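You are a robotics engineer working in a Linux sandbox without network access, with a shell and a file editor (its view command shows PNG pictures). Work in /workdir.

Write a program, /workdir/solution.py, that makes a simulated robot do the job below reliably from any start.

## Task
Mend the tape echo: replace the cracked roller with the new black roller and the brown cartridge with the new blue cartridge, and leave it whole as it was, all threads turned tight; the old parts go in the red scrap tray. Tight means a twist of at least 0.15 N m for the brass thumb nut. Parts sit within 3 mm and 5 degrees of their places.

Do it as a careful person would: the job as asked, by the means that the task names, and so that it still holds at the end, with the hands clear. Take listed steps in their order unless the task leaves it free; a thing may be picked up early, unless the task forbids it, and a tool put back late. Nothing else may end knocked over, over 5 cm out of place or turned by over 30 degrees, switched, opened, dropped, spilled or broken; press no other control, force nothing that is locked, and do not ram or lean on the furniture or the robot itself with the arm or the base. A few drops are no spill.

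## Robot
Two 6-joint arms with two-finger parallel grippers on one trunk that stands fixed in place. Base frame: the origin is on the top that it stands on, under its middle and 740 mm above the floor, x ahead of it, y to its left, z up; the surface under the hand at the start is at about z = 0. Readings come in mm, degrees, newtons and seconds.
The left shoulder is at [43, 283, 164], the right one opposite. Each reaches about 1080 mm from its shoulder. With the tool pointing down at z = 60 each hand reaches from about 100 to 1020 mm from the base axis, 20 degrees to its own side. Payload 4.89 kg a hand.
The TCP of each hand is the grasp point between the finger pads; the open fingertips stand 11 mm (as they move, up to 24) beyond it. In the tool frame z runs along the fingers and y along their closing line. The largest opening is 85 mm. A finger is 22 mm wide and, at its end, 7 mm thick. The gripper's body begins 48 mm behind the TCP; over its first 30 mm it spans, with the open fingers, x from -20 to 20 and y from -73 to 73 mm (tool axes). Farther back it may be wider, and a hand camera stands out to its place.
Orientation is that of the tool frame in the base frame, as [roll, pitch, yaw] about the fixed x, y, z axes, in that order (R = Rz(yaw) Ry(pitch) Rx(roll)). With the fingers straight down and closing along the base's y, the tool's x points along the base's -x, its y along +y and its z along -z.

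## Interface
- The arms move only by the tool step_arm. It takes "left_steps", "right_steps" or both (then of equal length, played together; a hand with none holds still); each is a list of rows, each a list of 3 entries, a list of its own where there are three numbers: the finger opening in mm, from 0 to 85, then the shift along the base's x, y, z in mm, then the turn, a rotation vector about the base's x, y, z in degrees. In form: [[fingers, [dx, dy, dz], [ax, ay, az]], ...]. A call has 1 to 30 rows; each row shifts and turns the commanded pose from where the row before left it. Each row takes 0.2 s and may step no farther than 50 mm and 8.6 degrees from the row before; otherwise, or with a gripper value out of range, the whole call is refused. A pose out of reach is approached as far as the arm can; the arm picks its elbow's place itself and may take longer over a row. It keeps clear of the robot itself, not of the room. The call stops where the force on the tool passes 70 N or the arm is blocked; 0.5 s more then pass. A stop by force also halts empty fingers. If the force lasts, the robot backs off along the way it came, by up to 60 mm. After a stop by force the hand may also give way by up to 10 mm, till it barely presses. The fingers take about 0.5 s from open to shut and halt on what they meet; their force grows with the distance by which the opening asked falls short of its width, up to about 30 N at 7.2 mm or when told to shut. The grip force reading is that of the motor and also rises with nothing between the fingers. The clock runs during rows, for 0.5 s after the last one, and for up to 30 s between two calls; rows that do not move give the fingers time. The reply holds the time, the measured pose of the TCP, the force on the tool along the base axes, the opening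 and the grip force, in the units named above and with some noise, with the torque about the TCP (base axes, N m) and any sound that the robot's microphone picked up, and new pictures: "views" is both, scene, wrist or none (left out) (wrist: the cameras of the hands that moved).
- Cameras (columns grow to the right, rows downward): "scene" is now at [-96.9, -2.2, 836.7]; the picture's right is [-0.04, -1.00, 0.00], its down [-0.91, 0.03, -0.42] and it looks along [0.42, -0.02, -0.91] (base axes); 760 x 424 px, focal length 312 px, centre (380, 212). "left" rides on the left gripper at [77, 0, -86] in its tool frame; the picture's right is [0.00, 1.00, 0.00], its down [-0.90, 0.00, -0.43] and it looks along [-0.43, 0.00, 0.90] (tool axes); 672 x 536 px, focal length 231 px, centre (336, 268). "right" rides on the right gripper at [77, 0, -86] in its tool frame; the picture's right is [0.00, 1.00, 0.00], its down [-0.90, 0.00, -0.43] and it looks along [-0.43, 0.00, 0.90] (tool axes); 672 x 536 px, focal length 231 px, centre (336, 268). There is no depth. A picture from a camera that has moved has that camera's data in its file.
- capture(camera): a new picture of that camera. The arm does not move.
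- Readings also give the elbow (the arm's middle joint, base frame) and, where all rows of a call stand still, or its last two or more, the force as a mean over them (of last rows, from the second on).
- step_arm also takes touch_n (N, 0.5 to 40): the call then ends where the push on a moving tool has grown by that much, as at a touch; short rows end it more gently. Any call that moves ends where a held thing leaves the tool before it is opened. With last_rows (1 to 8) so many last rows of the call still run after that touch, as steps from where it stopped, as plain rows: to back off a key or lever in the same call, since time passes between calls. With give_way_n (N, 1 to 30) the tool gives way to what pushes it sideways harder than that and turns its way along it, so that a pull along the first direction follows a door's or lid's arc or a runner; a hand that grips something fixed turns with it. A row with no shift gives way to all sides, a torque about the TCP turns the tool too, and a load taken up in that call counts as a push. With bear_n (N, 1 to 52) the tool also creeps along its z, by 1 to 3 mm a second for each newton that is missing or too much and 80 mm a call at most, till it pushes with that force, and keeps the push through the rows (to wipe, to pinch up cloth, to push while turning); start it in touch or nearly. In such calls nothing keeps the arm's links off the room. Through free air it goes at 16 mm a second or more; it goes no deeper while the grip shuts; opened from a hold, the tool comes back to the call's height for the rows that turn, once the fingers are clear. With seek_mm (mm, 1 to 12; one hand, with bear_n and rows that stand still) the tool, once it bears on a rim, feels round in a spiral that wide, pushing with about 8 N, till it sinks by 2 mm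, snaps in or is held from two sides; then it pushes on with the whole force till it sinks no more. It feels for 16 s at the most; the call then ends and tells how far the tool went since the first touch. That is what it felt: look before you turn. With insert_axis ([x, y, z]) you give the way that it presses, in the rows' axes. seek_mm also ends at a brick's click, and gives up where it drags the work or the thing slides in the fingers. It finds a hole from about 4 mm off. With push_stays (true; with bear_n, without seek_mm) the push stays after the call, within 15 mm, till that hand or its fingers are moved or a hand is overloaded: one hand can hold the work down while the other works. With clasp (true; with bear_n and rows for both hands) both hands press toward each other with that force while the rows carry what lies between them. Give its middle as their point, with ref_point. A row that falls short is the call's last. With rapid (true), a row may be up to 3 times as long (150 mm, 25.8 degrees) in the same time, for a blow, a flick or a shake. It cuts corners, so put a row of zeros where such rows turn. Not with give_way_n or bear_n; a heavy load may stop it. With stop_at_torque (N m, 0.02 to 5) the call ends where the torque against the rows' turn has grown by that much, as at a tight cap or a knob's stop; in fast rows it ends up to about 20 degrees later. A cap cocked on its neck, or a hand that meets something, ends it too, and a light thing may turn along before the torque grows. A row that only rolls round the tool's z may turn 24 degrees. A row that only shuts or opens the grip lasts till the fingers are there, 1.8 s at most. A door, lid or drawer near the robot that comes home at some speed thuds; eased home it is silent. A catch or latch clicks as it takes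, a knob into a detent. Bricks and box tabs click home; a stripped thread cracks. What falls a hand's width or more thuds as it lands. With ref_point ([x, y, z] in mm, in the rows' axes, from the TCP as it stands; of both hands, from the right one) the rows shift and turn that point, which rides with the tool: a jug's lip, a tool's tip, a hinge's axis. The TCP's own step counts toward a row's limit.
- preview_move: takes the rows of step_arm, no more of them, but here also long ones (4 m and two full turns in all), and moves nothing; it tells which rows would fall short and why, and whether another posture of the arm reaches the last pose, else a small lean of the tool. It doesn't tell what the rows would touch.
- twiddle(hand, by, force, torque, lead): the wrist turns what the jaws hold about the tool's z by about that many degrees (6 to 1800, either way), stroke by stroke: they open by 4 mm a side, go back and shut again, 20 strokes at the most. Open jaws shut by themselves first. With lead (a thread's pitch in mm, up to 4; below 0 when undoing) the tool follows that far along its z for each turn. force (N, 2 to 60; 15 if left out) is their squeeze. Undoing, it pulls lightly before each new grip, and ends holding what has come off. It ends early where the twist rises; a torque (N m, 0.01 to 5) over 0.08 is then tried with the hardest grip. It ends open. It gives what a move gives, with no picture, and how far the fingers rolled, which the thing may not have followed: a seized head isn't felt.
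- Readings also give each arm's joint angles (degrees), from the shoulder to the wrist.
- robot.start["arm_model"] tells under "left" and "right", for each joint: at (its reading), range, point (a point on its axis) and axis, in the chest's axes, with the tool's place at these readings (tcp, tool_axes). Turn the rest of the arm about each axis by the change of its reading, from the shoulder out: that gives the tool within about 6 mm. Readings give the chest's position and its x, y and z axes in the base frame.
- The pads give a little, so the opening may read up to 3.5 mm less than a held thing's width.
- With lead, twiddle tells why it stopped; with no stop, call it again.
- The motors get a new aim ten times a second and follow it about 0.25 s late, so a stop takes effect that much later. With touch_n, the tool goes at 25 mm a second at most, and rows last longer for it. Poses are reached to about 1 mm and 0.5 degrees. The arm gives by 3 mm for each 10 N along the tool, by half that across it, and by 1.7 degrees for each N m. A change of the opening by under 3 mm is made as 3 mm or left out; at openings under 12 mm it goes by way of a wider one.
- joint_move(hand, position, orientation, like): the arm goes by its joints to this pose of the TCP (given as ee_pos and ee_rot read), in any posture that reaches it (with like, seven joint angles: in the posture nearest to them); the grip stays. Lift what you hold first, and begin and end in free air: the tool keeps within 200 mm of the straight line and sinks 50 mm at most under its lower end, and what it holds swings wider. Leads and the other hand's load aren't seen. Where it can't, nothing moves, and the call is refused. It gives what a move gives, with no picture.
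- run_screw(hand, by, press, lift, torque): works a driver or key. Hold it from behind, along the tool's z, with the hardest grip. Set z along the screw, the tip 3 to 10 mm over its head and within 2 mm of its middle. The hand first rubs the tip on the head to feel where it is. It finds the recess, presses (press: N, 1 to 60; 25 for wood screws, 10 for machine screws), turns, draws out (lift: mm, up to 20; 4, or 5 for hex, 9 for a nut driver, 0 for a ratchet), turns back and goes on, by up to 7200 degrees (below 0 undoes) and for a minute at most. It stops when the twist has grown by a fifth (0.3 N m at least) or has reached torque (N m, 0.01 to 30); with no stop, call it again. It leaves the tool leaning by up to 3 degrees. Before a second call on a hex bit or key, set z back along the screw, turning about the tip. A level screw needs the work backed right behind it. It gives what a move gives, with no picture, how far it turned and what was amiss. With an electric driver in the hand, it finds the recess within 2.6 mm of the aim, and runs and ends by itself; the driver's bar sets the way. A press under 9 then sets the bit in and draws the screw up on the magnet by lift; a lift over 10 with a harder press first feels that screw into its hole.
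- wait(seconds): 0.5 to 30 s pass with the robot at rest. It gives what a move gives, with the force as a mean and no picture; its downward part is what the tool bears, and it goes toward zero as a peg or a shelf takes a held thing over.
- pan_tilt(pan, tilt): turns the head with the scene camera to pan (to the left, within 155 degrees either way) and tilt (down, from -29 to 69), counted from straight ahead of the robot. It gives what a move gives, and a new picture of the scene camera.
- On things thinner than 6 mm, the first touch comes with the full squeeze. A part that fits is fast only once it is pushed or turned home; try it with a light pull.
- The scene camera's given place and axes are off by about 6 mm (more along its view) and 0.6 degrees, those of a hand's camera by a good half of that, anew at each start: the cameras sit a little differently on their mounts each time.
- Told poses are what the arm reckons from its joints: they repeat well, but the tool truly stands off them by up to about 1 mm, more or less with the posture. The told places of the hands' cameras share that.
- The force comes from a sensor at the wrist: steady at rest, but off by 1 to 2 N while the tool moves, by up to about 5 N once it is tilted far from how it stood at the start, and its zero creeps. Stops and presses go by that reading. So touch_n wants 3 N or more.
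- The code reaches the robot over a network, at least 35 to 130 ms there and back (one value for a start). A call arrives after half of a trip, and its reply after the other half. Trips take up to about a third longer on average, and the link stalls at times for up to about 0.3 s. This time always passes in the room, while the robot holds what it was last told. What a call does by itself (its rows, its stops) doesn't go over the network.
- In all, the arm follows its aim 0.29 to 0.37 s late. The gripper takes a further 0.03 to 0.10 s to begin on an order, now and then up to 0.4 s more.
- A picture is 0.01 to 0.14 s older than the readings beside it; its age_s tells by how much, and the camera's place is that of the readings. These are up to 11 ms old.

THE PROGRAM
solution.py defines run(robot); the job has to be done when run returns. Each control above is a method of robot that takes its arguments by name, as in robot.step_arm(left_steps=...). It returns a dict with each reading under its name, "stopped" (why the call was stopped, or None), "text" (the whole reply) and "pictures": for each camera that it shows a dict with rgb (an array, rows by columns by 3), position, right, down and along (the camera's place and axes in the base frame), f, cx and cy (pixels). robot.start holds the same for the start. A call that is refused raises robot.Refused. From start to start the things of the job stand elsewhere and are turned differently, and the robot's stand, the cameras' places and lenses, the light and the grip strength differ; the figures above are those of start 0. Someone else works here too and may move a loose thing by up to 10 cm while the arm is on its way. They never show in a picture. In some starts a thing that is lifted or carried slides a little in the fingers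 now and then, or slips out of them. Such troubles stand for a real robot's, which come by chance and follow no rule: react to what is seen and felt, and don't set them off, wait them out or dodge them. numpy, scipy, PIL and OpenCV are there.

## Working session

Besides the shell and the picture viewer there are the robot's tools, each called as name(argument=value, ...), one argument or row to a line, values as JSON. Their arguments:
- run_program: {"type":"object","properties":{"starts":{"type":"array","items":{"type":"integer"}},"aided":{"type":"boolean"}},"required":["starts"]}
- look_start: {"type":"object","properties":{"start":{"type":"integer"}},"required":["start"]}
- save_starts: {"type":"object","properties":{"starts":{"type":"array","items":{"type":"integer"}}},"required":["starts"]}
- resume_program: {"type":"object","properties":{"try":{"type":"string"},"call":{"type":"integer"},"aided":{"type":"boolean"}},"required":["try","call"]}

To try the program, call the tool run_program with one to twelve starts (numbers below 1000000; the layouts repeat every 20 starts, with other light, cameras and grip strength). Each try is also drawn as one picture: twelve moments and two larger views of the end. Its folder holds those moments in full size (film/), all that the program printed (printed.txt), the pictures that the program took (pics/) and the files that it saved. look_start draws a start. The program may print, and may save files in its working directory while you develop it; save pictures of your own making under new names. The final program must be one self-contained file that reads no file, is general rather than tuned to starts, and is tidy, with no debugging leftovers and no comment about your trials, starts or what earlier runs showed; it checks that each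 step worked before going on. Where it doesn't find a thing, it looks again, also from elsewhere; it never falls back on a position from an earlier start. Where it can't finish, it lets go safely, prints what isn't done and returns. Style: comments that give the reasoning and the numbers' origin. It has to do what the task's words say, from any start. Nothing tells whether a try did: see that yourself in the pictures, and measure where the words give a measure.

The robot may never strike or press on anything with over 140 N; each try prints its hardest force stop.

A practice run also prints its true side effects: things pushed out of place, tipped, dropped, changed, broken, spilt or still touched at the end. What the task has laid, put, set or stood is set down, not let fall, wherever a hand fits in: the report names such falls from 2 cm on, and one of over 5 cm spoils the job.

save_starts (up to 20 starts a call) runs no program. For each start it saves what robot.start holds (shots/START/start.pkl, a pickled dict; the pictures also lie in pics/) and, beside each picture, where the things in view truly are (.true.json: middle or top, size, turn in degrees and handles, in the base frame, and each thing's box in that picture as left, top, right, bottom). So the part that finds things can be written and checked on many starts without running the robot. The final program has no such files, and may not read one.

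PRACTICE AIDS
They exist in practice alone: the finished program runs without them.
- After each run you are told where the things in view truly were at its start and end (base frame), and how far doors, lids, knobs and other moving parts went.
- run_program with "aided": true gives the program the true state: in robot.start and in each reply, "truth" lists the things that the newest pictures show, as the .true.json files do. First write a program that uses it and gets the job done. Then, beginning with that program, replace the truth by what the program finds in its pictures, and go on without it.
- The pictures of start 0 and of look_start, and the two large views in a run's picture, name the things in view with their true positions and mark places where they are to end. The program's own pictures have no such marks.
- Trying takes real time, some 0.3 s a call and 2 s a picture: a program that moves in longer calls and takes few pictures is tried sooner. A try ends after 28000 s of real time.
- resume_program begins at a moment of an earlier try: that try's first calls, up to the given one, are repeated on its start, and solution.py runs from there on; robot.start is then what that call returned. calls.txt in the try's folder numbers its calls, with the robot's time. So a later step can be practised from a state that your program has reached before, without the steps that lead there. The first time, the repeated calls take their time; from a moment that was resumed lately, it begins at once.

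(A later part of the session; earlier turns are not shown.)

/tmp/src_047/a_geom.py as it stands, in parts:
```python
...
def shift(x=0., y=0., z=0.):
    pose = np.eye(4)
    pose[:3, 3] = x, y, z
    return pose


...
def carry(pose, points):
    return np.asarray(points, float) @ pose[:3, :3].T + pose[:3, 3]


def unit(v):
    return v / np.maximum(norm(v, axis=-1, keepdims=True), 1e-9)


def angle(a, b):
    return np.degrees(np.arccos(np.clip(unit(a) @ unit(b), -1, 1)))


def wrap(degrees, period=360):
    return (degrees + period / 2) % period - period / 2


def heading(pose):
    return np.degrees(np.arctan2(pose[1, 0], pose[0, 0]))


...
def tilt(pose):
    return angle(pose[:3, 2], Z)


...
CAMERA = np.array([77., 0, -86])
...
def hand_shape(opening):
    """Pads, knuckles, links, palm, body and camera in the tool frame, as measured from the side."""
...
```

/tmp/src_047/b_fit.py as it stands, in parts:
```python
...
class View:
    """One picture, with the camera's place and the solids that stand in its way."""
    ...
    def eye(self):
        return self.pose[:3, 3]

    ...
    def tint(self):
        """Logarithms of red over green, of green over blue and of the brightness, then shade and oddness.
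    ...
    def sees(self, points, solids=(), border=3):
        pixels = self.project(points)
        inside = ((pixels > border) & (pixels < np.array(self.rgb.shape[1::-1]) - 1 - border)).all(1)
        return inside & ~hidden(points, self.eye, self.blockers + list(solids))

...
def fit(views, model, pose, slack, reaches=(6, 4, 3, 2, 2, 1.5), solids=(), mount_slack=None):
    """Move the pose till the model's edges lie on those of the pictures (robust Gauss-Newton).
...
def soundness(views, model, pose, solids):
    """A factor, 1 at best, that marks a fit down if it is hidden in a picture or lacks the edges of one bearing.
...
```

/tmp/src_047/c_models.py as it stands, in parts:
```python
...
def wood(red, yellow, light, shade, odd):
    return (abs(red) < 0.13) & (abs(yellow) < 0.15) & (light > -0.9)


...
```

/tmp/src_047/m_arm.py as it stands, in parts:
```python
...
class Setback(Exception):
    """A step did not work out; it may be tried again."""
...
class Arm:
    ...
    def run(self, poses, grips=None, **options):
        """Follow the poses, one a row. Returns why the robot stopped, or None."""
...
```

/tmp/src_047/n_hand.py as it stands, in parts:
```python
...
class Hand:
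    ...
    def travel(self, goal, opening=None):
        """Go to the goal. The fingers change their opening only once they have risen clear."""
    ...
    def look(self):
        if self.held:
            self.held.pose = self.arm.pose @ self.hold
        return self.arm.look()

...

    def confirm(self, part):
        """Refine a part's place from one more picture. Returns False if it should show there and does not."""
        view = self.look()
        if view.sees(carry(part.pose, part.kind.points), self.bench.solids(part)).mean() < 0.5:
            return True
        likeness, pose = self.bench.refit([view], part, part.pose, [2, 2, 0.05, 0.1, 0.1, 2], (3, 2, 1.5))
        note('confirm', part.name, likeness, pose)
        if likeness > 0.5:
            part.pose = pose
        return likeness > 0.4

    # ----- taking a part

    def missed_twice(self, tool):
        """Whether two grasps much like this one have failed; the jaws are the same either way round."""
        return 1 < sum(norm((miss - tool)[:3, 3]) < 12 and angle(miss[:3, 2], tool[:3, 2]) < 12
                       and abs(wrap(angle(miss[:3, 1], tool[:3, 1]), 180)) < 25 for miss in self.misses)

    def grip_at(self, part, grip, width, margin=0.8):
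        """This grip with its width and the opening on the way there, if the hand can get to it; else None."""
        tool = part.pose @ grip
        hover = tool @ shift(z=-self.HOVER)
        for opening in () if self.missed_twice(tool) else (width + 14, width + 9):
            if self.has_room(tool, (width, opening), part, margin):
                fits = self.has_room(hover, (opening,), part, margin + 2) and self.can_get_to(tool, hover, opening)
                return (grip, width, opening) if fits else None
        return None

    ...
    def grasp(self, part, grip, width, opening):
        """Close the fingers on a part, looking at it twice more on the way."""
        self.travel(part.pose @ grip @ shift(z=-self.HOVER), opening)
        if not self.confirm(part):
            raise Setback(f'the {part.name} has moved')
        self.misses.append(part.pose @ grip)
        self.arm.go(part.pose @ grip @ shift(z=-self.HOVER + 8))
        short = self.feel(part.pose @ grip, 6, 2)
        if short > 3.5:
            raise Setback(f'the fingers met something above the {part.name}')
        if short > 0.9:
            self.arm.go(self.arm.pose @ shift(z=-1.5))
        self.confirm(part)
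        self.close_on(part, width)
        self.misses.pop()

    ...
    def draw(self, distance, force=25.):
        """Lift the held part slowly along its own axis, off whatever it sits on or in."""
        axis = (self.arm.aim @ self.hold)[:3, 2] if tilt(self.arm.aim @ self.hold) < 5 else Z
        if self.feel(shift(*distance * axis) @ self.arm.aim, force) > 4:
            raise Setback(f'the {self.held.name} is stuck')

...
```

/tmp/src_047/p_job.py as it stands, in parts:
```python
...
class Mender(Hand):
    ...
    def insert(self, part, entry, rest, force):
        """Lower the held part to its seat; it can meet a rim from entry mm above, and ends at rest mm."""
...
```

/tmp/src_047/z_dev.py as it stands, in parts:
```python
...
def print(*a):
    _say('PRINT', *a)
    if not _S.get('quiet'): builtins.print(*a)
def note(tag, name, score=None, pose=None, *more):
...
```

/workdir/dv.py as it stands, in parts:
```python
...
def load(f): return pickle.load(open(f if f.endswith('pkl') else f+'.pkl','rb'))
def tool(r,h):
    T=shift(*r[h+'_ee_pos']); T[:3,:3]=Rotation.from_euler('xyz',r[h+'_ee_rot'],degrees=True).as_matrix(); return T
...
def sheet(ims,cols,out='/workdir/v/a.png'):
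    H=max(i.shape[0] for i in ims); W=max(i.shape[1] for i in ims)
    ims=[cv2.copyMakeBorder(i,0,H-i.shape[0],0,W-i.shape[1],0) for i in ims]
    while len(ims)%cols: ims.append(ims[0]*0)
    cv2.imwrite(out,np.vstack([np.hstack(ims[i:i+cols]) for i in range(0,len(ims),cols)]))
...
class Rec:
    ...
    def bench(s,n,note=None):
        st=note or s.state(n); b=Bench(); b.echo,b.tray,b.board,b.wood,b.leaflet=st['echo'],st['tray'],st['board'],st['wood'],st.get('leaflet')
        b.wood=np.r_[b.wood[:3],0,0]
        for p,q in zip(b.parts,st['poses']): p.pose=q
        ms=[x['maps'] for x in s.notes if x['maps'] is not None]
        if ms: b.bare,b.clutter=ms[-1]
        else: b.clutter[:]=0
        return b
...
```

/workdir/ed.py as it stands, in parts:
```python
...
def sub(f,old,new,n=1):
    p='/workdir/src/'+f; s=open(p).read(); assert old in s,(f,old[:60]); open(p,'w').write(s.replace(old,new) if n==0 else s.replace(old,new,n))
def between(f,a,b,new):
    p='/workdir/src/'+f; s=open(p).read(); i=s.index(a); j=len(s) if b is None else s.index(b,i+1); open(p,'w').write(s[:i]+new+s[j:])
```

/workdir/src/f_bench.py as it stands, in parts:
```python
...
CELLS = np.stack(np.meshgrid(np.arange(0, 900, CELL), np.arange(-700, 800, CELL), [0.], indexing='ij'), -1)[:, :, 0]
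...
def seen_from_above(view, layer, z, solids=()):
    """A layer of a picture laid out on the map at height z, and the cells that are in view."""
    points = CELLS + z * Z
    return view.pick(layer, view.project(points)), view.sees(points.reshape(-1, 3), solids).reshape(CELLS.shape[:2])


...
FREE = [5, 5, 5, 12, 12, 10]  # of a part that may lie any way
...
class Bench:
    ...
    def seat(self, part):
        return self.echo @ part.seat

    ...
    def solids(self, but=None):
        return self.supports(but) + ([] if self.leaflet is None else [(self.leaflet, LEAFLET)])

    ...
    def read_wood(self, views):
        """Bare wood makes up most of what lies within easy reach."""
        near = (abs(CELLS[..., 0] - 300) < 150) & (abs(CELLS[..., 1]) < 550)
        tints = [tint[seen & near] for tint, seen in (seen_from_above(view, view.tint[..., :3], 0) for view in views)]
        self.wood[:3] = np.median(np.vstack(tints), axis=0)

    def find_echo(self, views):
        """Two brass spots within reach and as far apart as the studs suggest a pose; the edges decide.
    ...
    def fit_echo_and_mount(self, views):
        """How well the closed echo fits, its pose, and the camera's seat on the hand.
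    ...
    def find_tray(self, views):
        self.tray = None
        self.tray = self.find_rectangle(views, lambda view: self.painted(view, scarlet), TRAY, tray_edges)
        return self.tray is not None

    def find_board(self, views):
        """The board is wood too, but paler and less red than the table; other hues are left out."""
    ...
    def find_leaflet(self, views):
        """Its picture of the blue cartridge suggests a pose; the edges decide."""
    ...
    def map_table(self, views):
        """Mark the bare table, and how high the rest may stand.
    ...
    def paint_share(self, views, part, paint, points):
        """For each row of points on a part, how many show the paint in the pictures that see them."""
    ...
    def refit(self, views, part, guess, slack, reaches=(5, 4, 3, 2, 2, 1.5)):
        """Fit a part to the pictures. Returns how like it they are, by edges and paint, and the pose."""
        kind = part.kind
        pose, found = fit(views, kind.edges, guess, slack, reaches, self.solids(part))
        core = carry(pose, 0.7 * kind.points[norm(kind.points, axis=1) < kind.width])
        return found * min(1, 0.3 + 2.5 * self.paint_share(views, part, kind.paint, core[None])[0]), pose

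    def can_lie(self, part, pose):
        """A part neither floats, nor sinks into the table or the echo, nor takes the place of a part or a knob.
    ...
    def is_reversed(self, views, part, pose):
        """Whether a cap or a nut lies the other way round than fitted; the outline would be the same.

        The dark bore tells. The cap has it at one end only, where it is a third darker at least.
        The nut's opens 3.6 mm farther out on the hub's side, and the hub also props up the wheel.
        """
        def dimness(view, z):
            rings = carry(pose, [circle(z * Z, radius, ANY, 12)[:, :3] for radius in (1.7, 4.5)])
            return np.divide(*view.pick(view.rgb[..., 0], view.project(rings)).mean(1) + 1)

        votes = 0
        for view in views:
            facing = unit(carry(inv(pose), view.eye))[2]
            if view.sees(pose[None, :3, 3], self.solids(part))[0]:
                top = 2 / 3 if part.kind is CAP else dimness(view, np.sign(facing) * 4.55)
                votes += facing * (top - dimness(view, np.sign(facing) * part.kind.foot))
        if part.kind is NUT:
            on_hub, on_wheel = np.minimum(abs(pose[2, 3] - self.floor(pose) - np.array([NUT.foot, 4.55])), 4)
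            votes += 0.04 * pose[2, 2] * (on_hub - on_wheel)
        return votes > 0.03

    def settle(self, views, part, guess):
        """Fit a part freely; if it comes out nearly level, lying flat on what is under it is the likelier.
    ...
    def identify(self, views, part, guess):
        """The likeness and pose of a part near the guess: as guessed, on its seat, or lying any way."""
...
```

View /workdir/v/a.png

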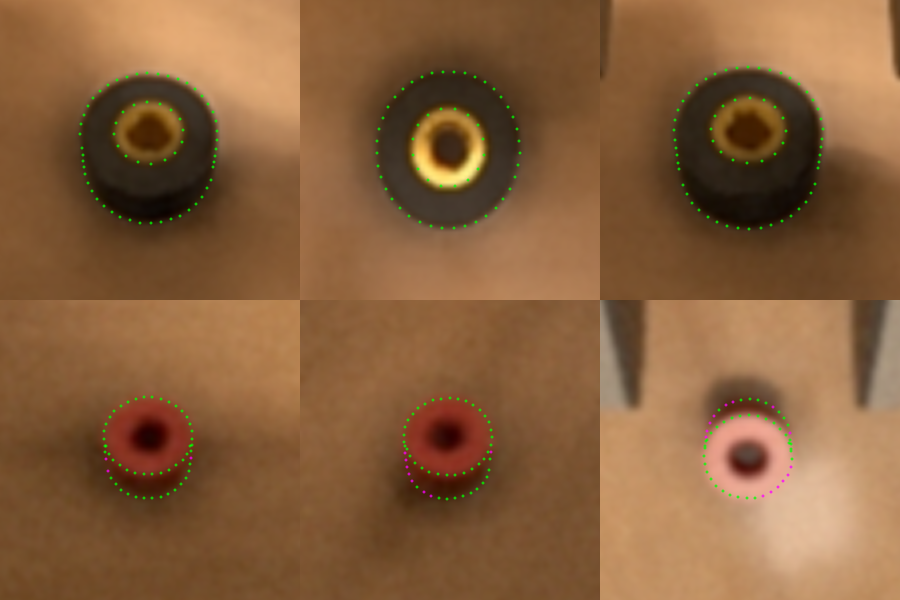

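```bash
cd /workdir; grep -n "def look" -A14 src/m_arm.py; grep -n "CAMERA\|def hand_shape" -A1 src/a_geom.py | head -30; cat runs/047_start29012/pics/009_left.json; head -c 600 runs/047_start29012/calls.txt; ls runs/047_start29012
```

```text
199:    def look(self):
200-        picture = self.robot.capture(camera=self.side)['pictures'][self.side]
201-        return View(picture, self.mount, [(self.pose, hand_shape(self.read('width')))])
127:CAMERA = np.array([77., 0, -86])
128-
--
135:def hand_shape(opening):
136-    """Pads, knuckles, links, palm, body and camera in the tool frame, as measured from the side."""
{"position": [352.3, 400.1, 585.8], "right": [0.0016, 1.0, -0.0007], "down": [0.9025, -0.0011, 0.4306], "along": [0.4306, -0.0013, -0.9025], "f": 231.0, "cx": 336.0, "cy": 268.0, "age_s": 0.024}1 1.6 s step_arm
2 2.9 s step_arm
3 9.7 s step_arm
4 13.4 s step_arm
5 13.5 s preview_move
6 15.8 s step_arm
7 15.8 s capture
8 16.0 s preview_move
9 18.5 s step_arm
10 18.6 s capture
11 18.7 s preview_move
12 21.4 s step_arm
13 21.5 s capture
14 25.8 s preview_move
15 28.7 s step_arm
16 28.8 s capture
17 28.9 s preview_move
18 32.5 s step_arm
19 32.5 s capture
20 32.6 s preview_move
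21 34.6 s step_arm
22 34.6 s capture
23 34.8 s preview_move
24 37.1 s step_arm
25 37.1 s capture
26 37.2 s preview_move
27 39.0 s step_arm
28 39.0 s capture
29 39.1 s preview_move
30 42.7 s step_arm
31 42.7 s captcalls.txt
film
film.png
pics
printed.txt
solution.py
```

```bash
cd /workdir; cat > raw.py <<'E'
"""views from an unaided try's pictures"""
from dv import *
import json
class Raw:
    def __init__(s,run,full=True):
        s.f={int(os.path.basename(f).split('_')[0]):f for f in glob.glob('/workdir/runs/%s/pics/*_left.png'%run)}; s.ns=sorted(s.f)[1:]; s.mount=np.eye(4)
        b=s.b=Bench(); V=s.V=[s.view(n) for n in s.ns[:3]]; b.read_wood(V)
        if not full: return
        b.find_leaflet(V); b.find_echo(V)
        for p in (b.cover,*b.nuts): p.pose=b.seat(p)
        s.found,b.echo,s.mount=b.fit_echo_and_mount([s.view(n) for n in s.ns[3:9]])
        for p in (b.cover,*b.nuts): p.pose=b.seat(p)
        V=s.V=[s.view(n) for n in s.ns[:3]]; b.find_leaflet(V); b.find_tray(V); b.find_board(V); b.map_table(V); s.clutter=b.clutter.copy(); b.clutter[:]=0
        for p in b.parts: p.pose=None
    def view(s,n,width=85):
        f=s.f[n]; v=View(dict(json.load(open(f[:-3]+'json')),rgb=cv2.imread(f)[...,::-1]),s.mount)
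        c=shift(*CAMERA); c[:3,:3]=np.array([[0,1,0],unit(np.array([-.9025,0,-.4306])),unit(np.array([-.4306,0,.9025]))]).T
        v.tool=v.told@inv(c); v.blockers=[(v.tool,hand_shape(width))]; return v
E
cat > /tmp/d2.py <<'E'
import sys; sys.path.insert(0,'/workdir')
from raw import *
from multiprocessing import Pool
def one(run):
    R=Raw(run); b=R.b; w=b.wood[:3].copy()
    near=(abs(CELLS[...,0]-300)<150)&(abs(CELLS[...,1])<550); T=[]
    for p in (b.cover,*b.nuts): p.pose=b.seat(p)
    for v in R.V:
        t,s=seen_from_above(v,v.tint[...,:3],0,b.solids()); T.append(t[s&near])
    A=np.vstack(T); w2=np.median(A,axis=0)
    return '%s %s %s d=%s iqr %s bare %d board %s echo %s'%(run,w,w2,w2-w,np.subtract(*np.percentile(A,[75,25],axis=0)),b.bare[near].mean()*100,b.board is not None,b.echo[:2,3].round())
runs=sorted(os.path.basename(d) for d in glob.glob('/workdir/runs/04[3467]_*'))
with Pool(2) as P:
    for s in P.imap(one,runs): print(s,flush=True)
E
OMP_NUM_THREADS=1 timeout 570 python3 /tmp/d2.py
```

```text
043_start200 [0.33 0.43 4.82] [0.34 0.45 4.79] d=[ 0.02  0.02 -0.03] iqr [0.06 0.09 0.24] bare 71 board True echo [259.  18.]
043_start201 [0.26 0.44 4.98] [0.29 0.47 4.92] d=[ 0.02  0.02 -0.06] iqr [0.06 0.09 0.35] bare 67 board True echo [267. -62.]
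043_start202 [0.33 0.49 4.92] [0.34 0.51 4.89] d=[ 0.01  0.02 -0.03] iqr [0.04 0.08 0.19] bare 75 board True echo [252.  31.]
043_start203 [0.38 0.47 4.8 ] [0.4  0.5  4.75] d=[ 0.02  0.02 -0.05] iqr [0.05 0.09 0.27] bare 71 board True echo [285.  32.]
043_start204 [0.37 0.5  4.88] [0.39 0.51 4.86] d=[ 0.01  0.01 -0.02] iqr [0.05 0.08 0.3 ] bare 75 board True echo [208. -31.]
043_start205 [0.36 0.47 4.86] [0.37 0.49 4.82] d=[ 0.01  0.02 -0.03] iqr [0.05 0.08 0.27] bare 73 board True echo [236. -68.]
043_start206 [0.38 0.5  4.7 ] [0.39 0.51 4.67] d=[ 0.01  0.01 -0.03] iqr [0.06 0.08 0.34] bare 74 board True echo [183. -75.]
043_start207 [0.38 0.51 4.94] [0.39 0.54 4.9 ] d=[ 0.02  0.03 -0.05] iqr [0.05 0.08 0.24] bare 72 board True echo [267. -67.]
043_start208 [0.36 0.44 4.89] [0.37 0.46 4.85] d=[ 0.01  0.02 -0.04] iqr [0.05 0.07 0.27] bare 75 board True echo [225. -58.]
043_start209 [0.39 0.48 4.98] [0.4  0.5  4.95] d=[ 0.01  0.02 -0.03] iqr [0.05 0.08 0.28] bare 72 board True echo [242. -60.]
044_start310 [0.33 0.46 4.92] [0.34 0.47 4.89] d=[ 0.01  0.01 -0.03] iqr [0.06 0.09 0.36] bare 74 board True echo [179. -78.]
044_start311 [0.35 0.47 4.86] [0.37 0.49 4.83] d=[ 0.02  0.01 -0.03] iqr [0.07 0.1  0.37] bare 74 board True echo [178.  37.]
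044_start312 [0.26 0.43 4.9 ] [0.35 0.48 4.82] d=[ 0.1   0.05 -0.08] iqr [0.11 0.11 0.49] bare 44 board True echo [189.  36.]
044_start313 [0.36 0.5  4.92] [0.37 0.51 4.89] d=[ 0.01  0.02 -0.03] iqr [0.06 0.1  0.3 ] bare 73 board True echo [200.  -2.]
044_start314 [0.33 0.47 4.89] [0.38 0.51 4.79] d=[ 0.05  0.04 -0.1 ] iqr [0.09 0.11 0.45] bare 56 board True echo [250. -13.]
044_start315 [0.33 0.48 4.83] [0.34 0.5  4.8 ] d=[ 0.01  0.02 -0.03] iqr [0.06 0.08 0.3 ] bare 73 board True echo [236. -25.]
044_start316 [0.25 0.41 4.8 ] [0.32 0.45 4.71] d=[ 0.07  0.05 -0.09] iqr [0.1  0.12 0.46] bare 49 board True echo [183.  46.]
044_start317 [0.31 0.43 4.78] [0.35 0.46 4.74] d=[ 0.04  0.03 -0.04] iqr [0.08 0.11 0.34] bare 59 board True echo [233.  85.]
044_start318 [0.35 0.47 4.64] [0.36 0.48 4.61] d=[ 0.01  0.01 -0.03] iqr [0.06 0.08 0.34] bare 73 board True echo [195. -53.]
044_start319 [0.38 0.53 4.81] [0.39 0.54 4.78] d=[ 0.01  0.02 -0.03] iqr [0.05 0.07 0.23] bare 74 board True echo [243. -66.]
046_start10733 [0.33 0.48 4.64] [0.35 0.49 4.61] d=[ 0.02  0.01 -0.03] iqr [0.06 0.09 0.35] bare 73 board True echo [199.  -2.]
046_start11854 [0.31 0.44 4.83] [0.35 0.47 4.75] d=[ 0.04  0.03 -0.07] iqr [0.07 0.09 0.37] bare 57 board True echo [249. -14.]
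046_start12976 [0.29 0.42 4.79] [0.36 0.46 4.7 ] d=[ 0.07  0.05 -0.09] iqr [0.11 0.12 0.47] bare 49 board True echo [183.  46.]
046_start13017 [0.36 0.44 4.83] [0.41 0.48 4.77] d=[ 0.05  0.04 -0.05] iqr [0.1  0.12 0.43] bare 58 board True echo [233.  86.]
046_start14138 [0.35 0.51 5.05] [0.36 0.52 5.02] d=[ 0.01  0.01 -0.03] iqr [0.07 0.08 0.3 ] bare 73 board True echo [195. -52.]
046_start15260 [0.31 0.39 4.98] [0.32 0.42 4.94] d=[ 0.02  0.03 -0.04] iqr [0.05 0.1  0.27] bare 70 board True echo [259.  18.]
046_start4101 [0.33 0.43 4.8 ] [0.36 0.45 4.74] d=[ 0.03  0.02 -0.05] iqr [0.06 0.08 0.31] bare 66 board True echo [268. -61.]
046_start5222 [0.34 0.47 4.84] [0.36 0.49 4.78] d=[ 0.02  0.02 -0.05] iqr [0.05 0.08 0.29] bare 75 board True echo [253.  31.]
046_start6305 [0.37 0.48 4.72] [0.38 0.5  4.69] d=[ 0.01  0.02 -0.03] iqr [0.06 0.08 0.31] bare 74 board True echo [236. -68.]
046_start7446 [0.37 0.51 4.99] [0.39 0.52 4.96] d=[ 0.02  0.01 -0.03] iqr [0.08 0.08 0.39] bare 74 board True echo [184. -77.]
046_start8509 [0.33 0.45 4.93] [0.35 0.47 4.9 ] d=[ 0.01  0.02 -0.04] iqr [0.05 0.07 0.26] bare 72 board True echo [242. -61.]
046_start9612 [0.29 0.4  4.78] [0.36 0.45 4.69] d=[ 0.08  0.05 -0.1 ] iqr [0.12 0.13 0.63] bare 46 board True echo [190.  35.]
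047_start20105 [0.44 0.52 4.75] [0.46 0.53 4.71] d=[ 0.01  0.02 -0.03] iqr [0.05 0.08 0.25] bare 74 board True echo [235. -68.]
047_start21203 [0.38 0.47 4.77] [0.4  0.49 4.72] d=[ 0.02  0.02 -0.04] iqr [0.06 0.09 0.29] bare 71 board True echo [285.  31.]
047_start22304 [0.38 0.48 4.7 ] [0.39 0.49 4.67] d=[ 0.01  0.01 -0.02] iqr [0.06 0.08 0.34] bare 75 board True echo [207. -30.]
047_start23407 [0.35 0.5  4.73] [0.37 0.52 4.7 ] d=[ 0.02  0.02 -0.03] iqr [0.05 0.07 0.28] bare 72 board True echo [265. -67.]
047_start24508 [0.37 0.49 4.76] [0.38 0.5  4.73] d=[ 0.01  0.01 -0.03] iqr [0.05 0.07 0.26] bare 75 board True echo [224. -58.]
047_start25610 [0.34 0.46 4.84] [0.36 0.46 4.82] d=[ 0.01  0.01 -0.02] iqr [0.06 0.08 0.35] bare 74 board True echo [178. -78.]
047_start26711 [0.34 0.48 4.75] [0.35 0.49 4.73] d=[ 0.01  0.01 -0.03] iqr [0.07 0.1  0.33] bare 74 board True echo [178.  37.]
047_start27815 [0.39 0.5  4.72] [0.41 0.52 4.68] d=[ 0.01  0.02 -0.04] iqr [0.06 0.08 0.35] bare 73 board True echo [234. -27.]
047_start28919 [0.36 0.47 5.01] [0.37 0.49 4.97] d=[ 0.01  0.02 -0.04] iqr [0.05 0.08 0.29] bare 73 board True echo [242. -67.]
047_start29012 [0.22 0.4  5.07] [0.35 0.46 4.96] d=[ 0.14  0.06 -0.1 ] iqr [0.23 0.13 0.53] bare 30 board True echo [188.  35.]
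047_start30116 [0.29 0.45 4.78] [0.35 0.49 4.72] d=[ 0.06  0.04 -0.06] iqr [0.1  0.11 0.42] bare 50 board True echo [182.  46.]
047_start31202 [0.39 0.5  4.89] [0.41 0.52 4.84] d=[ 0.02  0.02 -0.05] iqr [0.05 0.08 0.24] bare 75 board True echo [253.  30.]
```

```bash
cd /workdir; cat > /tmp/d3.py <<'E'
import sys; sys.path.insert(0,'/workdir')
from raw import *
R=Raw('047_start29012'); b=R.b; ims=[]
near=(abs(CELLS[...,0]-300)<150)&(abs(CELLS[...,1])<550)
for v in R.V: ims.append(np.clip(v.rgb,0,255).astype('u1')[::-1,::-1,::-1][50:,:600].copy())
for v in R.V:
    t,s=seen_from_above(v,v.rgb,0,b.solids()); im=(t*(0.35+0.65*(s&near))[...,None]).astype('u1')[::-1,::-1,::-1]; ims.append(cv2.resize(im,None,fx=1.6,fy=1.6))
sheet(ims,3)
E
python3 /tmp/d3.py
```

```text
(no output)
```

View /workdir/v/a.png

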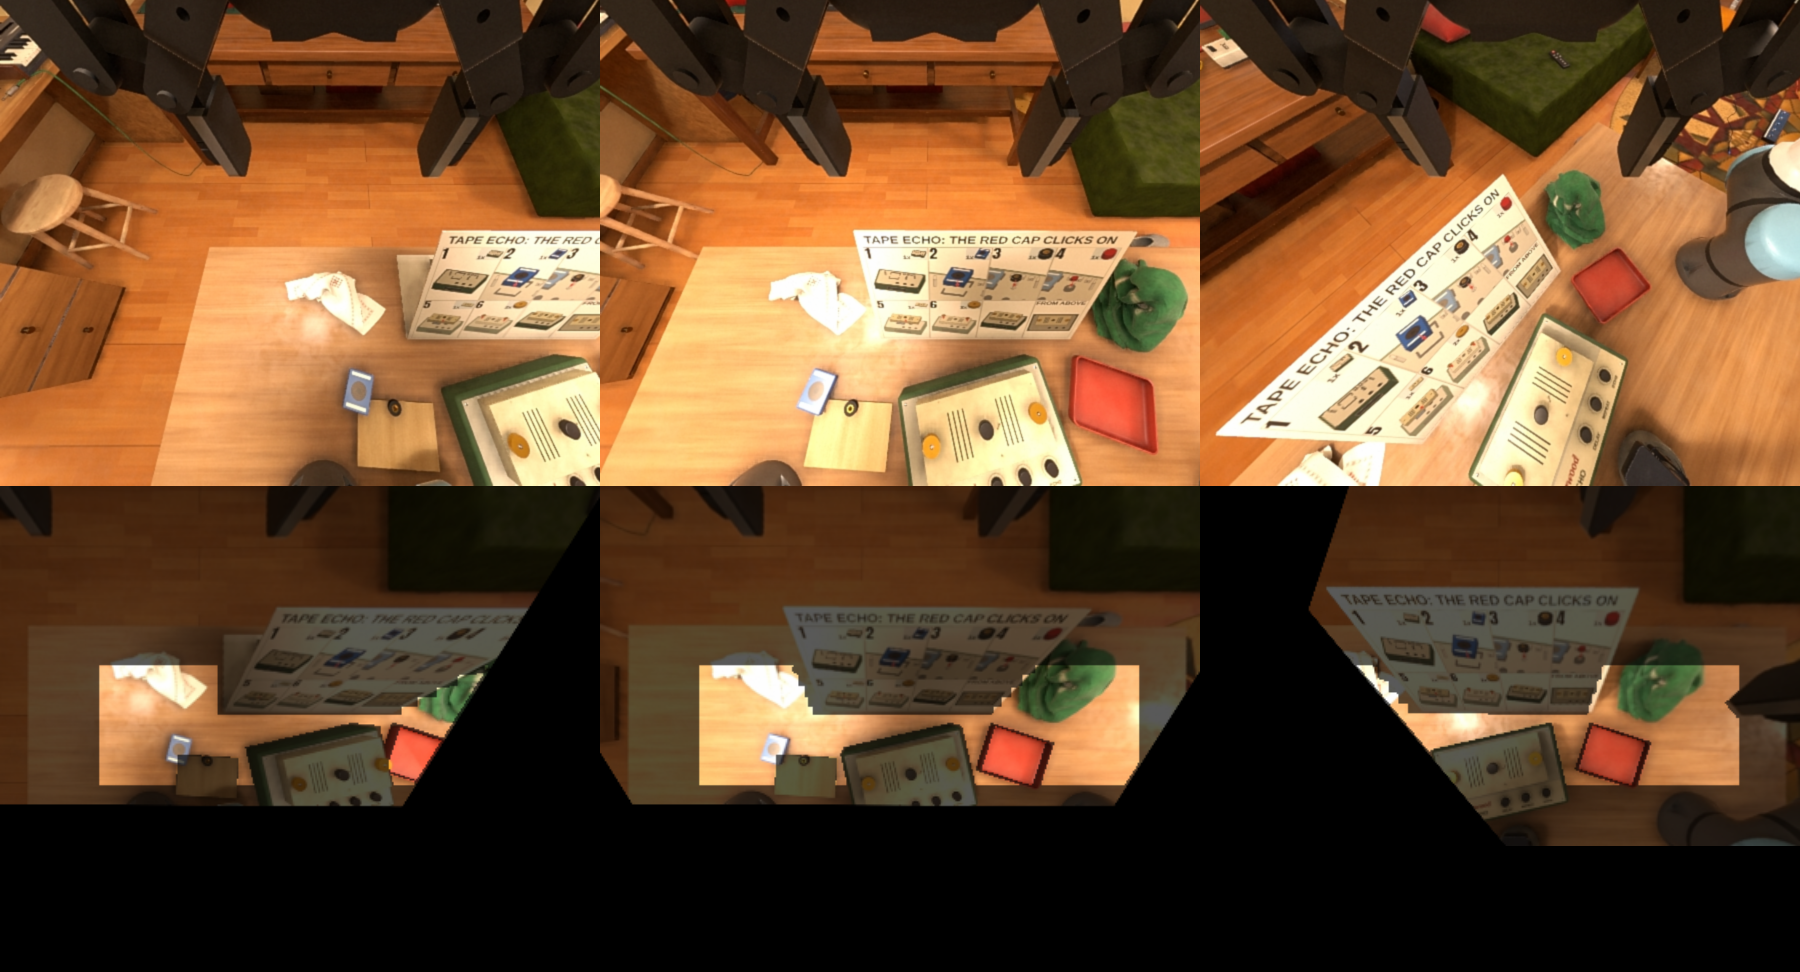

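```bash
cd /workdir; cat > /tmp/d4.py <<'E'
import sys; sys.path.insert(0,'/workdir')
from raw import *
R=Raw('047_start22304'); b=R.b; ims=[]
for p in (b.cap,b.rollers[0],b.cartridges[0]): p.pose=b.seat(p)
p=b.cap; g=p.pose
for pair in ((275,278),(281,285)):
    V=[R.view(n) for n in pair]
    l,q=b.settle(V,p,b.seat(p)); print('seat',l,(inv(b.seat(p))@q)[:3,3],tilt(q))
    l,q=b.refit(V,p,b.seat(p),FREE); print('free',l,(inv(b.seat(p))@q)[:3,3],tilt(q),b.is_reversed(V,p,q),soundness(V,p.kind.edges,q,b.solids(p)),b.can_lie(p,q))
    for v in V: ims.append(draw(v,p.kind.edges,q,sc=5,crop=300))
    l,q=b.identify(V,p,g); print('identify',l,(inv(b.seat(p))@q)[:3,3],tilt(q)); g=q
    for v in V: ims.append(draw(v,p.kind.edges,q,sc=5,crop=300))
p.pose=None; b.rollers[0].pose=None
for pair,g in (((335,338),(414,-107,8)),):
    V=[R.view(n) for n in pair]
    l,q=b.identify(V,p,shift(*g)); print('identify',l,q[:3,3],tilt(q),q[:3,2])
    for v in V+[R.view(344),R.view(347)]: ims.append(draw(v,p.kind.edges,q,sc=5,crop=300))
sheet(ims,4)
E
python3 /tmp/d4.py
```

```text
seat 0.7691227440261303 [ 0.49  0.07 -0.63] 7.572640158411913e-05
free 0.8145978252543298 [ 0.26 -0.02 -0.56] 5.37042984190451 False 1.0 True
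identify 0.7713089001654634 [ 0.54  0.12 -0.68] 179.99992054398783
seat 0.9129896488154795 [ 0.   -0.02  0.65] 4.2423186879045174e-05
free 0.9226964692282975 [-0.02  0.09  0.5 ] 2.2286098847451994 False 1.0 True
identify 0.9119834567671511 [ 0.01 -0.02  0.62] 4.368451981412212e-05
identify 0.8442753607293491 [ 406.61 -103.45    8.46] 95.18572185004939 [-0.3  -0.95 -0.09]
```

View /workdir/v/a.png

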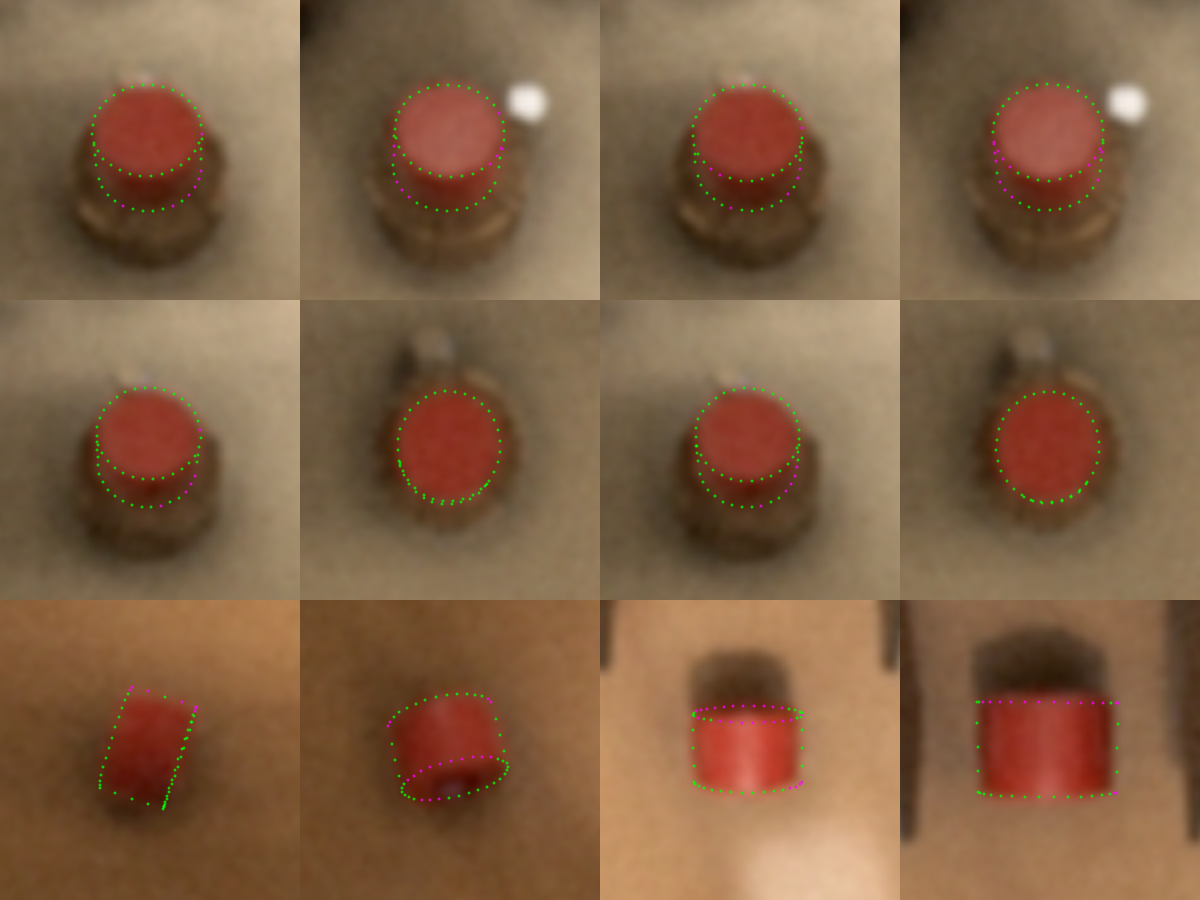

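```bash
cd /workdir; cat ed.py; cat > /tmp/e.py <<'E'
import sys; sys.path.insert(0,'/workdir')
from ed import *
sub('f_bench.py','''        """Bare wood makes up most of what lies within easy reach."""
        near = (abs(CELLS[..., 0] - 300) < 150) & (abs(CELLS[..., 1]) < 550)
        tints = [tint[seen & near] for tint, seen in (seen_from_above(view, view.tint[..., :3], 0) for view in views)]
        self.wood[:3] = np.median(np.vstack(tints), axis=0)
''','''        """Bare wood makes up most of what lies within easy reach, is redder than paper and less so than the tray.

        Overexposed pixels have lost their hue.
        """
        near, tints = (abs(CELLS[..., 0] - 300) < 150) & (abs(CELLS[..., 1]) < 550), []
        for view in views:
            tint, seen = seen_from_above(view, view.tint[..., :3], 0)
            reddish = (tint[..., 0] > 0.18) & (tint[..., 0] < 0.7)
            tints.append(tint[seen & near & reddish & (seen_from_above(view, view.rgb[..., 0], 0)[0] < 250)])
        self.wood[:3] = np.median(np.vstack(tints), axis=0)
''')
sub('f_bench.py','''        The nut's opens 3.6 mm farther out on the hub's side, and the hub also props up the wheel.
        """
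''','''        The nut's opens 3.6 mm farther out on the hub's side, and the hub also props up the wheel.
        On its post or stud a part shows no bore, but there it can only be the right way up.
        """
''')
sub('f_bench.py','''        votes = 0
        for view in views:
            facing''','''        if (abs((self.seat(part) - pose)[:3, 3]) < (4, 4, 14)).all():
            return tilt(pose) > 90
        votes = 0
        for view in views:
            facing''')
E
python3 /tmp/e.py; cat > /tmp/d2.py <<'E'
import sys; sys.path.insert(0,'/workdir')
from raw import *
from multiprocessing import Pool
def one(run):
    R=Raw(run,False); b=R.b; w=b.wood[:3].copy()
    near=(abs(CELLS[...,0]-300)<150)&(abs(CELLS[...,1])<550); T=[]
    for v in R.V:
        t,s=seen_from_above(v,v.tint[...,:3],0); T.append(t[s&near])
    A=np.vstack(T); w2=np.median(A,axis=0)
    return '%s new %s old %s d=%s'%(run[9:],w,w2,w-w2)
runs=sorted(os.path.basename(d) for d in glob.glob('/workdir/runs/04[3467]_*'))
with Pool(2) as P:
    for s in P.imap(one,runs): print(s,flush=True)
E
OMP_NUM_THREADS=1 timeout 570 python3 /tmp/d2.py
```

```text
"""tiny edit helpers"""
def sub(f,old,new,n=1):
    p='/workdir/src/'+f; s=open(p).read(); assert old in s,(f,old[:60]); open(p,'w').write(s.replace(old,new) if n==0 else s.replace(old,new,n))
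def between(f,a,b,new):
    p='/workdir/src/'+f; s=open(p).read(); i=s.index(a); j=len(s) if b is None else s.index(b,i+1); open(p,'w').write(s[:i]+new+s[j:])
200 new [0.34 0.46 4.81] old [0.33 0.43 4.82] d=[ 0.01  0.03 -0.01]
201 new [0.28 0.47 4.94] old [0.26 0.44 4.98] d=[ 0.02  0.03 -0.04]
202 new [0.34 0.51 4.9 ] old [0.33 0.49 4.92] d=[ 0.01  0.02 -0.02]
203 new [0.38 0.49 4.79] old [0.38 0.47 4.8 ] d=[ 0.01  0.02 -0.01]
204 new [0.38 0.51 4.88] old [0.37 0.5  4.88] d=[ 0.    0.01 -0.  ]
205 new [0.37 0.49 4.85] old [0.36 0.47 4.86] d=[ 0.01  0.02 -0.01]
206 new [0.38 0.5  4.72] old [0.38 0.5  4.7 ] d=[0.   0.01 0.02]
207 new [0.39 0.53 4.92] old [0.38 0.51 4.94] d=[ 0.01  0.02 -0.02]
208 new [0.37 0.45 4.88] old [0.36 0.44 4.89] d=[ 0.01  0.02 -0.02]
209 new [0.39 0.5  4.95] old [0.39 0.48 4.98] d=[ 0.01  0.02 -0.03]
310 new [0.33 0.47 4.92] old [0.33 0.46 4.92] d=[ 0.01  0.01 -0.  ]
311 new [0.36 0.49 4.86] old [0.35 0.47 4.86] d=[ 0.01  0.02 -0.  ]
312 new [0.35 0.48 4.85] old [0.26 0.43 4.9 ] d=[ 0.09  0.05 -0.05]
313 new [0.37 0.51 4.93] old [0.36 0.5  4.92] d=[0.01 0.01 0.  ]
314 new [0.36 0.51 4.87] old [0.33 0.47 4.89] d=[ 0.03  0.03 -0.03]
315 new [0.34 0.5  4.82] old [0.33 0.48 4.83] d=[ 0.01  0.02 -0.01]
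316 new [0.32 0.46 4.76] old [0.25 0.41 4.8 ] d=[ 0.07  0.05 -0.04]
317 new [0.34 0.46 4.76] old [0.31 0.43 4.78] d=[ 0.03  0.03 -0.01]
318 new [0.36 0.48 4.64] old [0.35 0.47 4.64] d=[ 0.01  0.01 -0.  ]
319 new [0.38 0.54 4.81] old [0.38 0.53 4.81] d=[ 0.01  0.01 -0.01]
10733 new [0.34 0.5  4.64] old [0.33 0.48 4.64] d=[ 0.01  0.02 -0.  ]
11854 new [0.34 0.47 4.78] old [0.31 0.44 4.83] d=[ 0.04  0.03 -0.04]
12976 new [0.35 0.46 4.75] old [0.29 0.42 4.79] d=[ 0.06  0.04 -0.04]
13017 new [0.38 0.46 4.83] old [0.36 0.44 4.83] d=[0.03 0.02 0.01]
14138 new [0.37 0.53 4.95] old [0.35 0.51 5.05] d=[ 0.02  0.02 -0.1 ]
15260 new [0.32 0.42 4.95] old [0.31 0.39 4.98] d=[ 0.01  0.03 -0.03]
4101 new [0.35 0.45 4.77] old [0.33 0.43 4.8 ] d=[ 0.02  0.02 -0.03]
5222 new [0.35 0.49 4.81] old [0.34 0.47 4.84] d=[ 0.01  0.02 -0.03]
6305 new [0.38 0.5  4.72] old [0.37 0.48 4.72] d=[ 0.01  0.01 -0.  ]
7446 new [0.4  0.53 4.91] old [0.37 0.51 4.99] d=[ 0.02  0.02 -0.08]
8509 new [0.34 0.47 4.91] old [0.33 0.45 4.93] d=[ 0.01  0.02 -0.02]
9612 new [0.36 0.44 4.75] old [0.29 0.4  4.78] d=[ 0.07  0.04 -0.03]
20105 new [0.44 0.52 4.77] old [0.44 0.52 4.75] d=[-0.    0.    0.02]
21203 new [0.39 0.49 4.75] old [0.38 0.47 4.77] d=[ 0.01  0.02 -0.01]
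22304 new [0.38 0.49 4.7 ] old [0.38 0.48 4.7 ] d=[0.   0.01 0.01]
23407 new [0.36 0.52 4.71] old [0.35 0.5  4.73] d=[ 0.01  0.02 -0.02]
24508 new [0.37 0.5  4.75] old [0.37 0.49 4.76] d=[ 0.    0.01 -0.01]
25610 new [0.35 0.47 4.84] old [0.34 0.46 4.84] d=[0.01 0.01 0.01]
26711 new [0.34 0.5  4.76] old [0.34 0.48 4.75] d=[0.01 0.01 0.01]
27815 new [0.4  0.51 4.72] old [0.39 0.5  4.72] d=[0.   0.01 0.  ]
28919 new [0.37 0.49 4.98] old [0.36 0.47 5.01] d=[ 0.01  0.02 -0.03]
29012 new [0.37 0.46 4.93] old [0.22 0.4  5.07] d=[ 0.16  0.07 -0.14]
30116 new [0.35 0.49 4.75] old [0.29 0.45 4.78] d=[ 0.06  0.04 -0.03]
31202 new [0.4  0.51 4.87] old [0.39 0.5  4.89] d=[ 0.01  0.02 -0.01]
```

```bash
cd /workdir; cat > /tmp/e.py <<'E'
import sys; sys.path.insert(0,'/workdir')
from ed import *
between('n_hand.py','    def confirm(self, part):','    def grip_at(','''    def confirm(self, part):
        """Refine a part's place from one more picture. Returns False if it should show there and does not.

        Only the outline counts, since glare or the arm's shadow can wipe out the paint.
        """
        view, solids = self.look(), self.bench.solids(part)
        if view.sees(carry(part.pose, part.kind.points), solids).mean() < 0.5:
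            return True
        pose, found = fit([view], part.kind.edges, part.pose, [2, 2, 0.05, 0.1, 0.1, 2], (3, 2, 1.5), solids)
        note('confirm', part.name, found, pose)
        if found > 0.5:
            part.pose = pose
        return found > 0.4

    # ----- taking a part

    def times_missed(self, tool):
        """How many grasps much like this one have failed; the jaws are the same either way round."""
        return sum(norm((miss - tool)[:3, 3]) < 12 and angle(miss[:3, 2], tool[:3, 2]) < 12
                   and abs(wrap(angle(miss[:3, 1], tool[:3, 1]), 180)) < 25 for miss in self.misses)

''')
sub('n_hand.py','() if self.missed_twice(tool) else','() if self.times_missed(tool) > 1 else')
sub('n_hand.py','''        """Close the fingers on a part, looking at it twice more on the way."""
        self.travel(part.pose @ grip @ shift(z=-self.HOVER), opening)
        if not self.confirm(part):
            raise Setback(f'the {part.name} has moved')
        self.misses.append(part.pose @ grip)
''','''        """Close the fingers on a part, looking at it twice more on the way.

        If it is missing from the picture, but the next search finds it at the same place, the search is right.
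        """
        self.misses.append(part.pose @ grip)
        self.travel(part.pose @ grip @ shift(z=-self.HOVER), opening)
        if not self.confirm(part) and self.times_missed(self.misses[-1]) < 2:
            raise Setback(f'the {part.name} has moved')
''')
E
python3 /tmp/e.py; grep -n "missed_twice\|misses" src/*.py; cat > /tmp/d4.py <<'E'
import sys; sys.path.insert(0,'/workdir')
from raw import *
R=Raw('047_start29012'); b=R.b; ims=[]; p=b.rollers[1]; print(b.wood,b.board[:3,3],heading(b.board), b.bare.sum())
for pair,g in (((57,60),(216,283,14)),((311,314),(216,283,14)),((351,354),(185,668,7))):
    V=[R.view(n) for n in pair]
    l,q=b.identify(V,p,shift(*g)); print('identify',l,q[:3,3],tilt(q),(inv(b.board)@q)[:3,3])
    for v in V:
        core=carry(q,.7*p.kind.points[norm(p.kind.points,axis=1)<p.kind.width]); print('  paint',b.paint_share([v],p,p.kind.paint,core[None]))
        ims.append(draw(v,p.kind.edges,q,sc=4,crop=300))
R=Raw('047_start22304'); b=R.b
for p in (b.cap,b.rollers[0],b.cartridges[0]): p.pose=b.seat(p)
p=b.cap; g=p.pose
for pair in ((275,278),(281,285)):
    V=[R.view(n) for n in pair]
    l,q=b.identify(V,p,g); print('identify',l,(inv(b.seat(p))@q)[:3,3],tilt(q)); g=q
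sheet(ims,6)
E
python3 /tmp/d4.py
```

```text
src/n_hand.py:20:        self.misses = []  # tool poses at which a grasp has failed in this step
src/n_hand.py:238:                   and abs(wrap(angle(miss[:3, 1], tool[:3, 1]), 180)) < 25 for miss in self.misses)
src/n_hand.py:311:        self.misses.append(part.pose @ grip)
src/n_hand.py:313:        if not self.confirm(part) and self.times_missed(self.misses[-1]) < 2:
src/n_hand.py:323:        self.misses.pop()
src/n_hand.py:458:                self.misses.clear()
src/p_job.py:61:        self.misses.clear()
[0.37 0.46 4.93 0.   0.  ] [174.52 281.56  -0.  ] -3.1898828497377805 23042
identify 0.9788758800988762 [215.16 282.49  14.38] 5.5449295521625546e-05 [40.52  3.2  14.38]
  paint [0.38]
  paint [0.39]
identify 0.9558404307169543 [214.84 282.58  14.09] 7.741142627737395e-05 [40.2   3.26 14.09]
  paint [0.57]
  paint [0.43]
identify 0.9740472217338514 [184.17 667.71   6.5 ] 9.381414630478371e-05 [-11.85 386.09   6.5 ]
  paint [0.43]
  paint [0.52]
identify 0.7706949519213215 [ 0.51  0.1  -0.62] 7.511267441731768e-05
identify 0.9096994273645373 [ 0.01 -0.05  0.58] 4.749775377646357e-05
```

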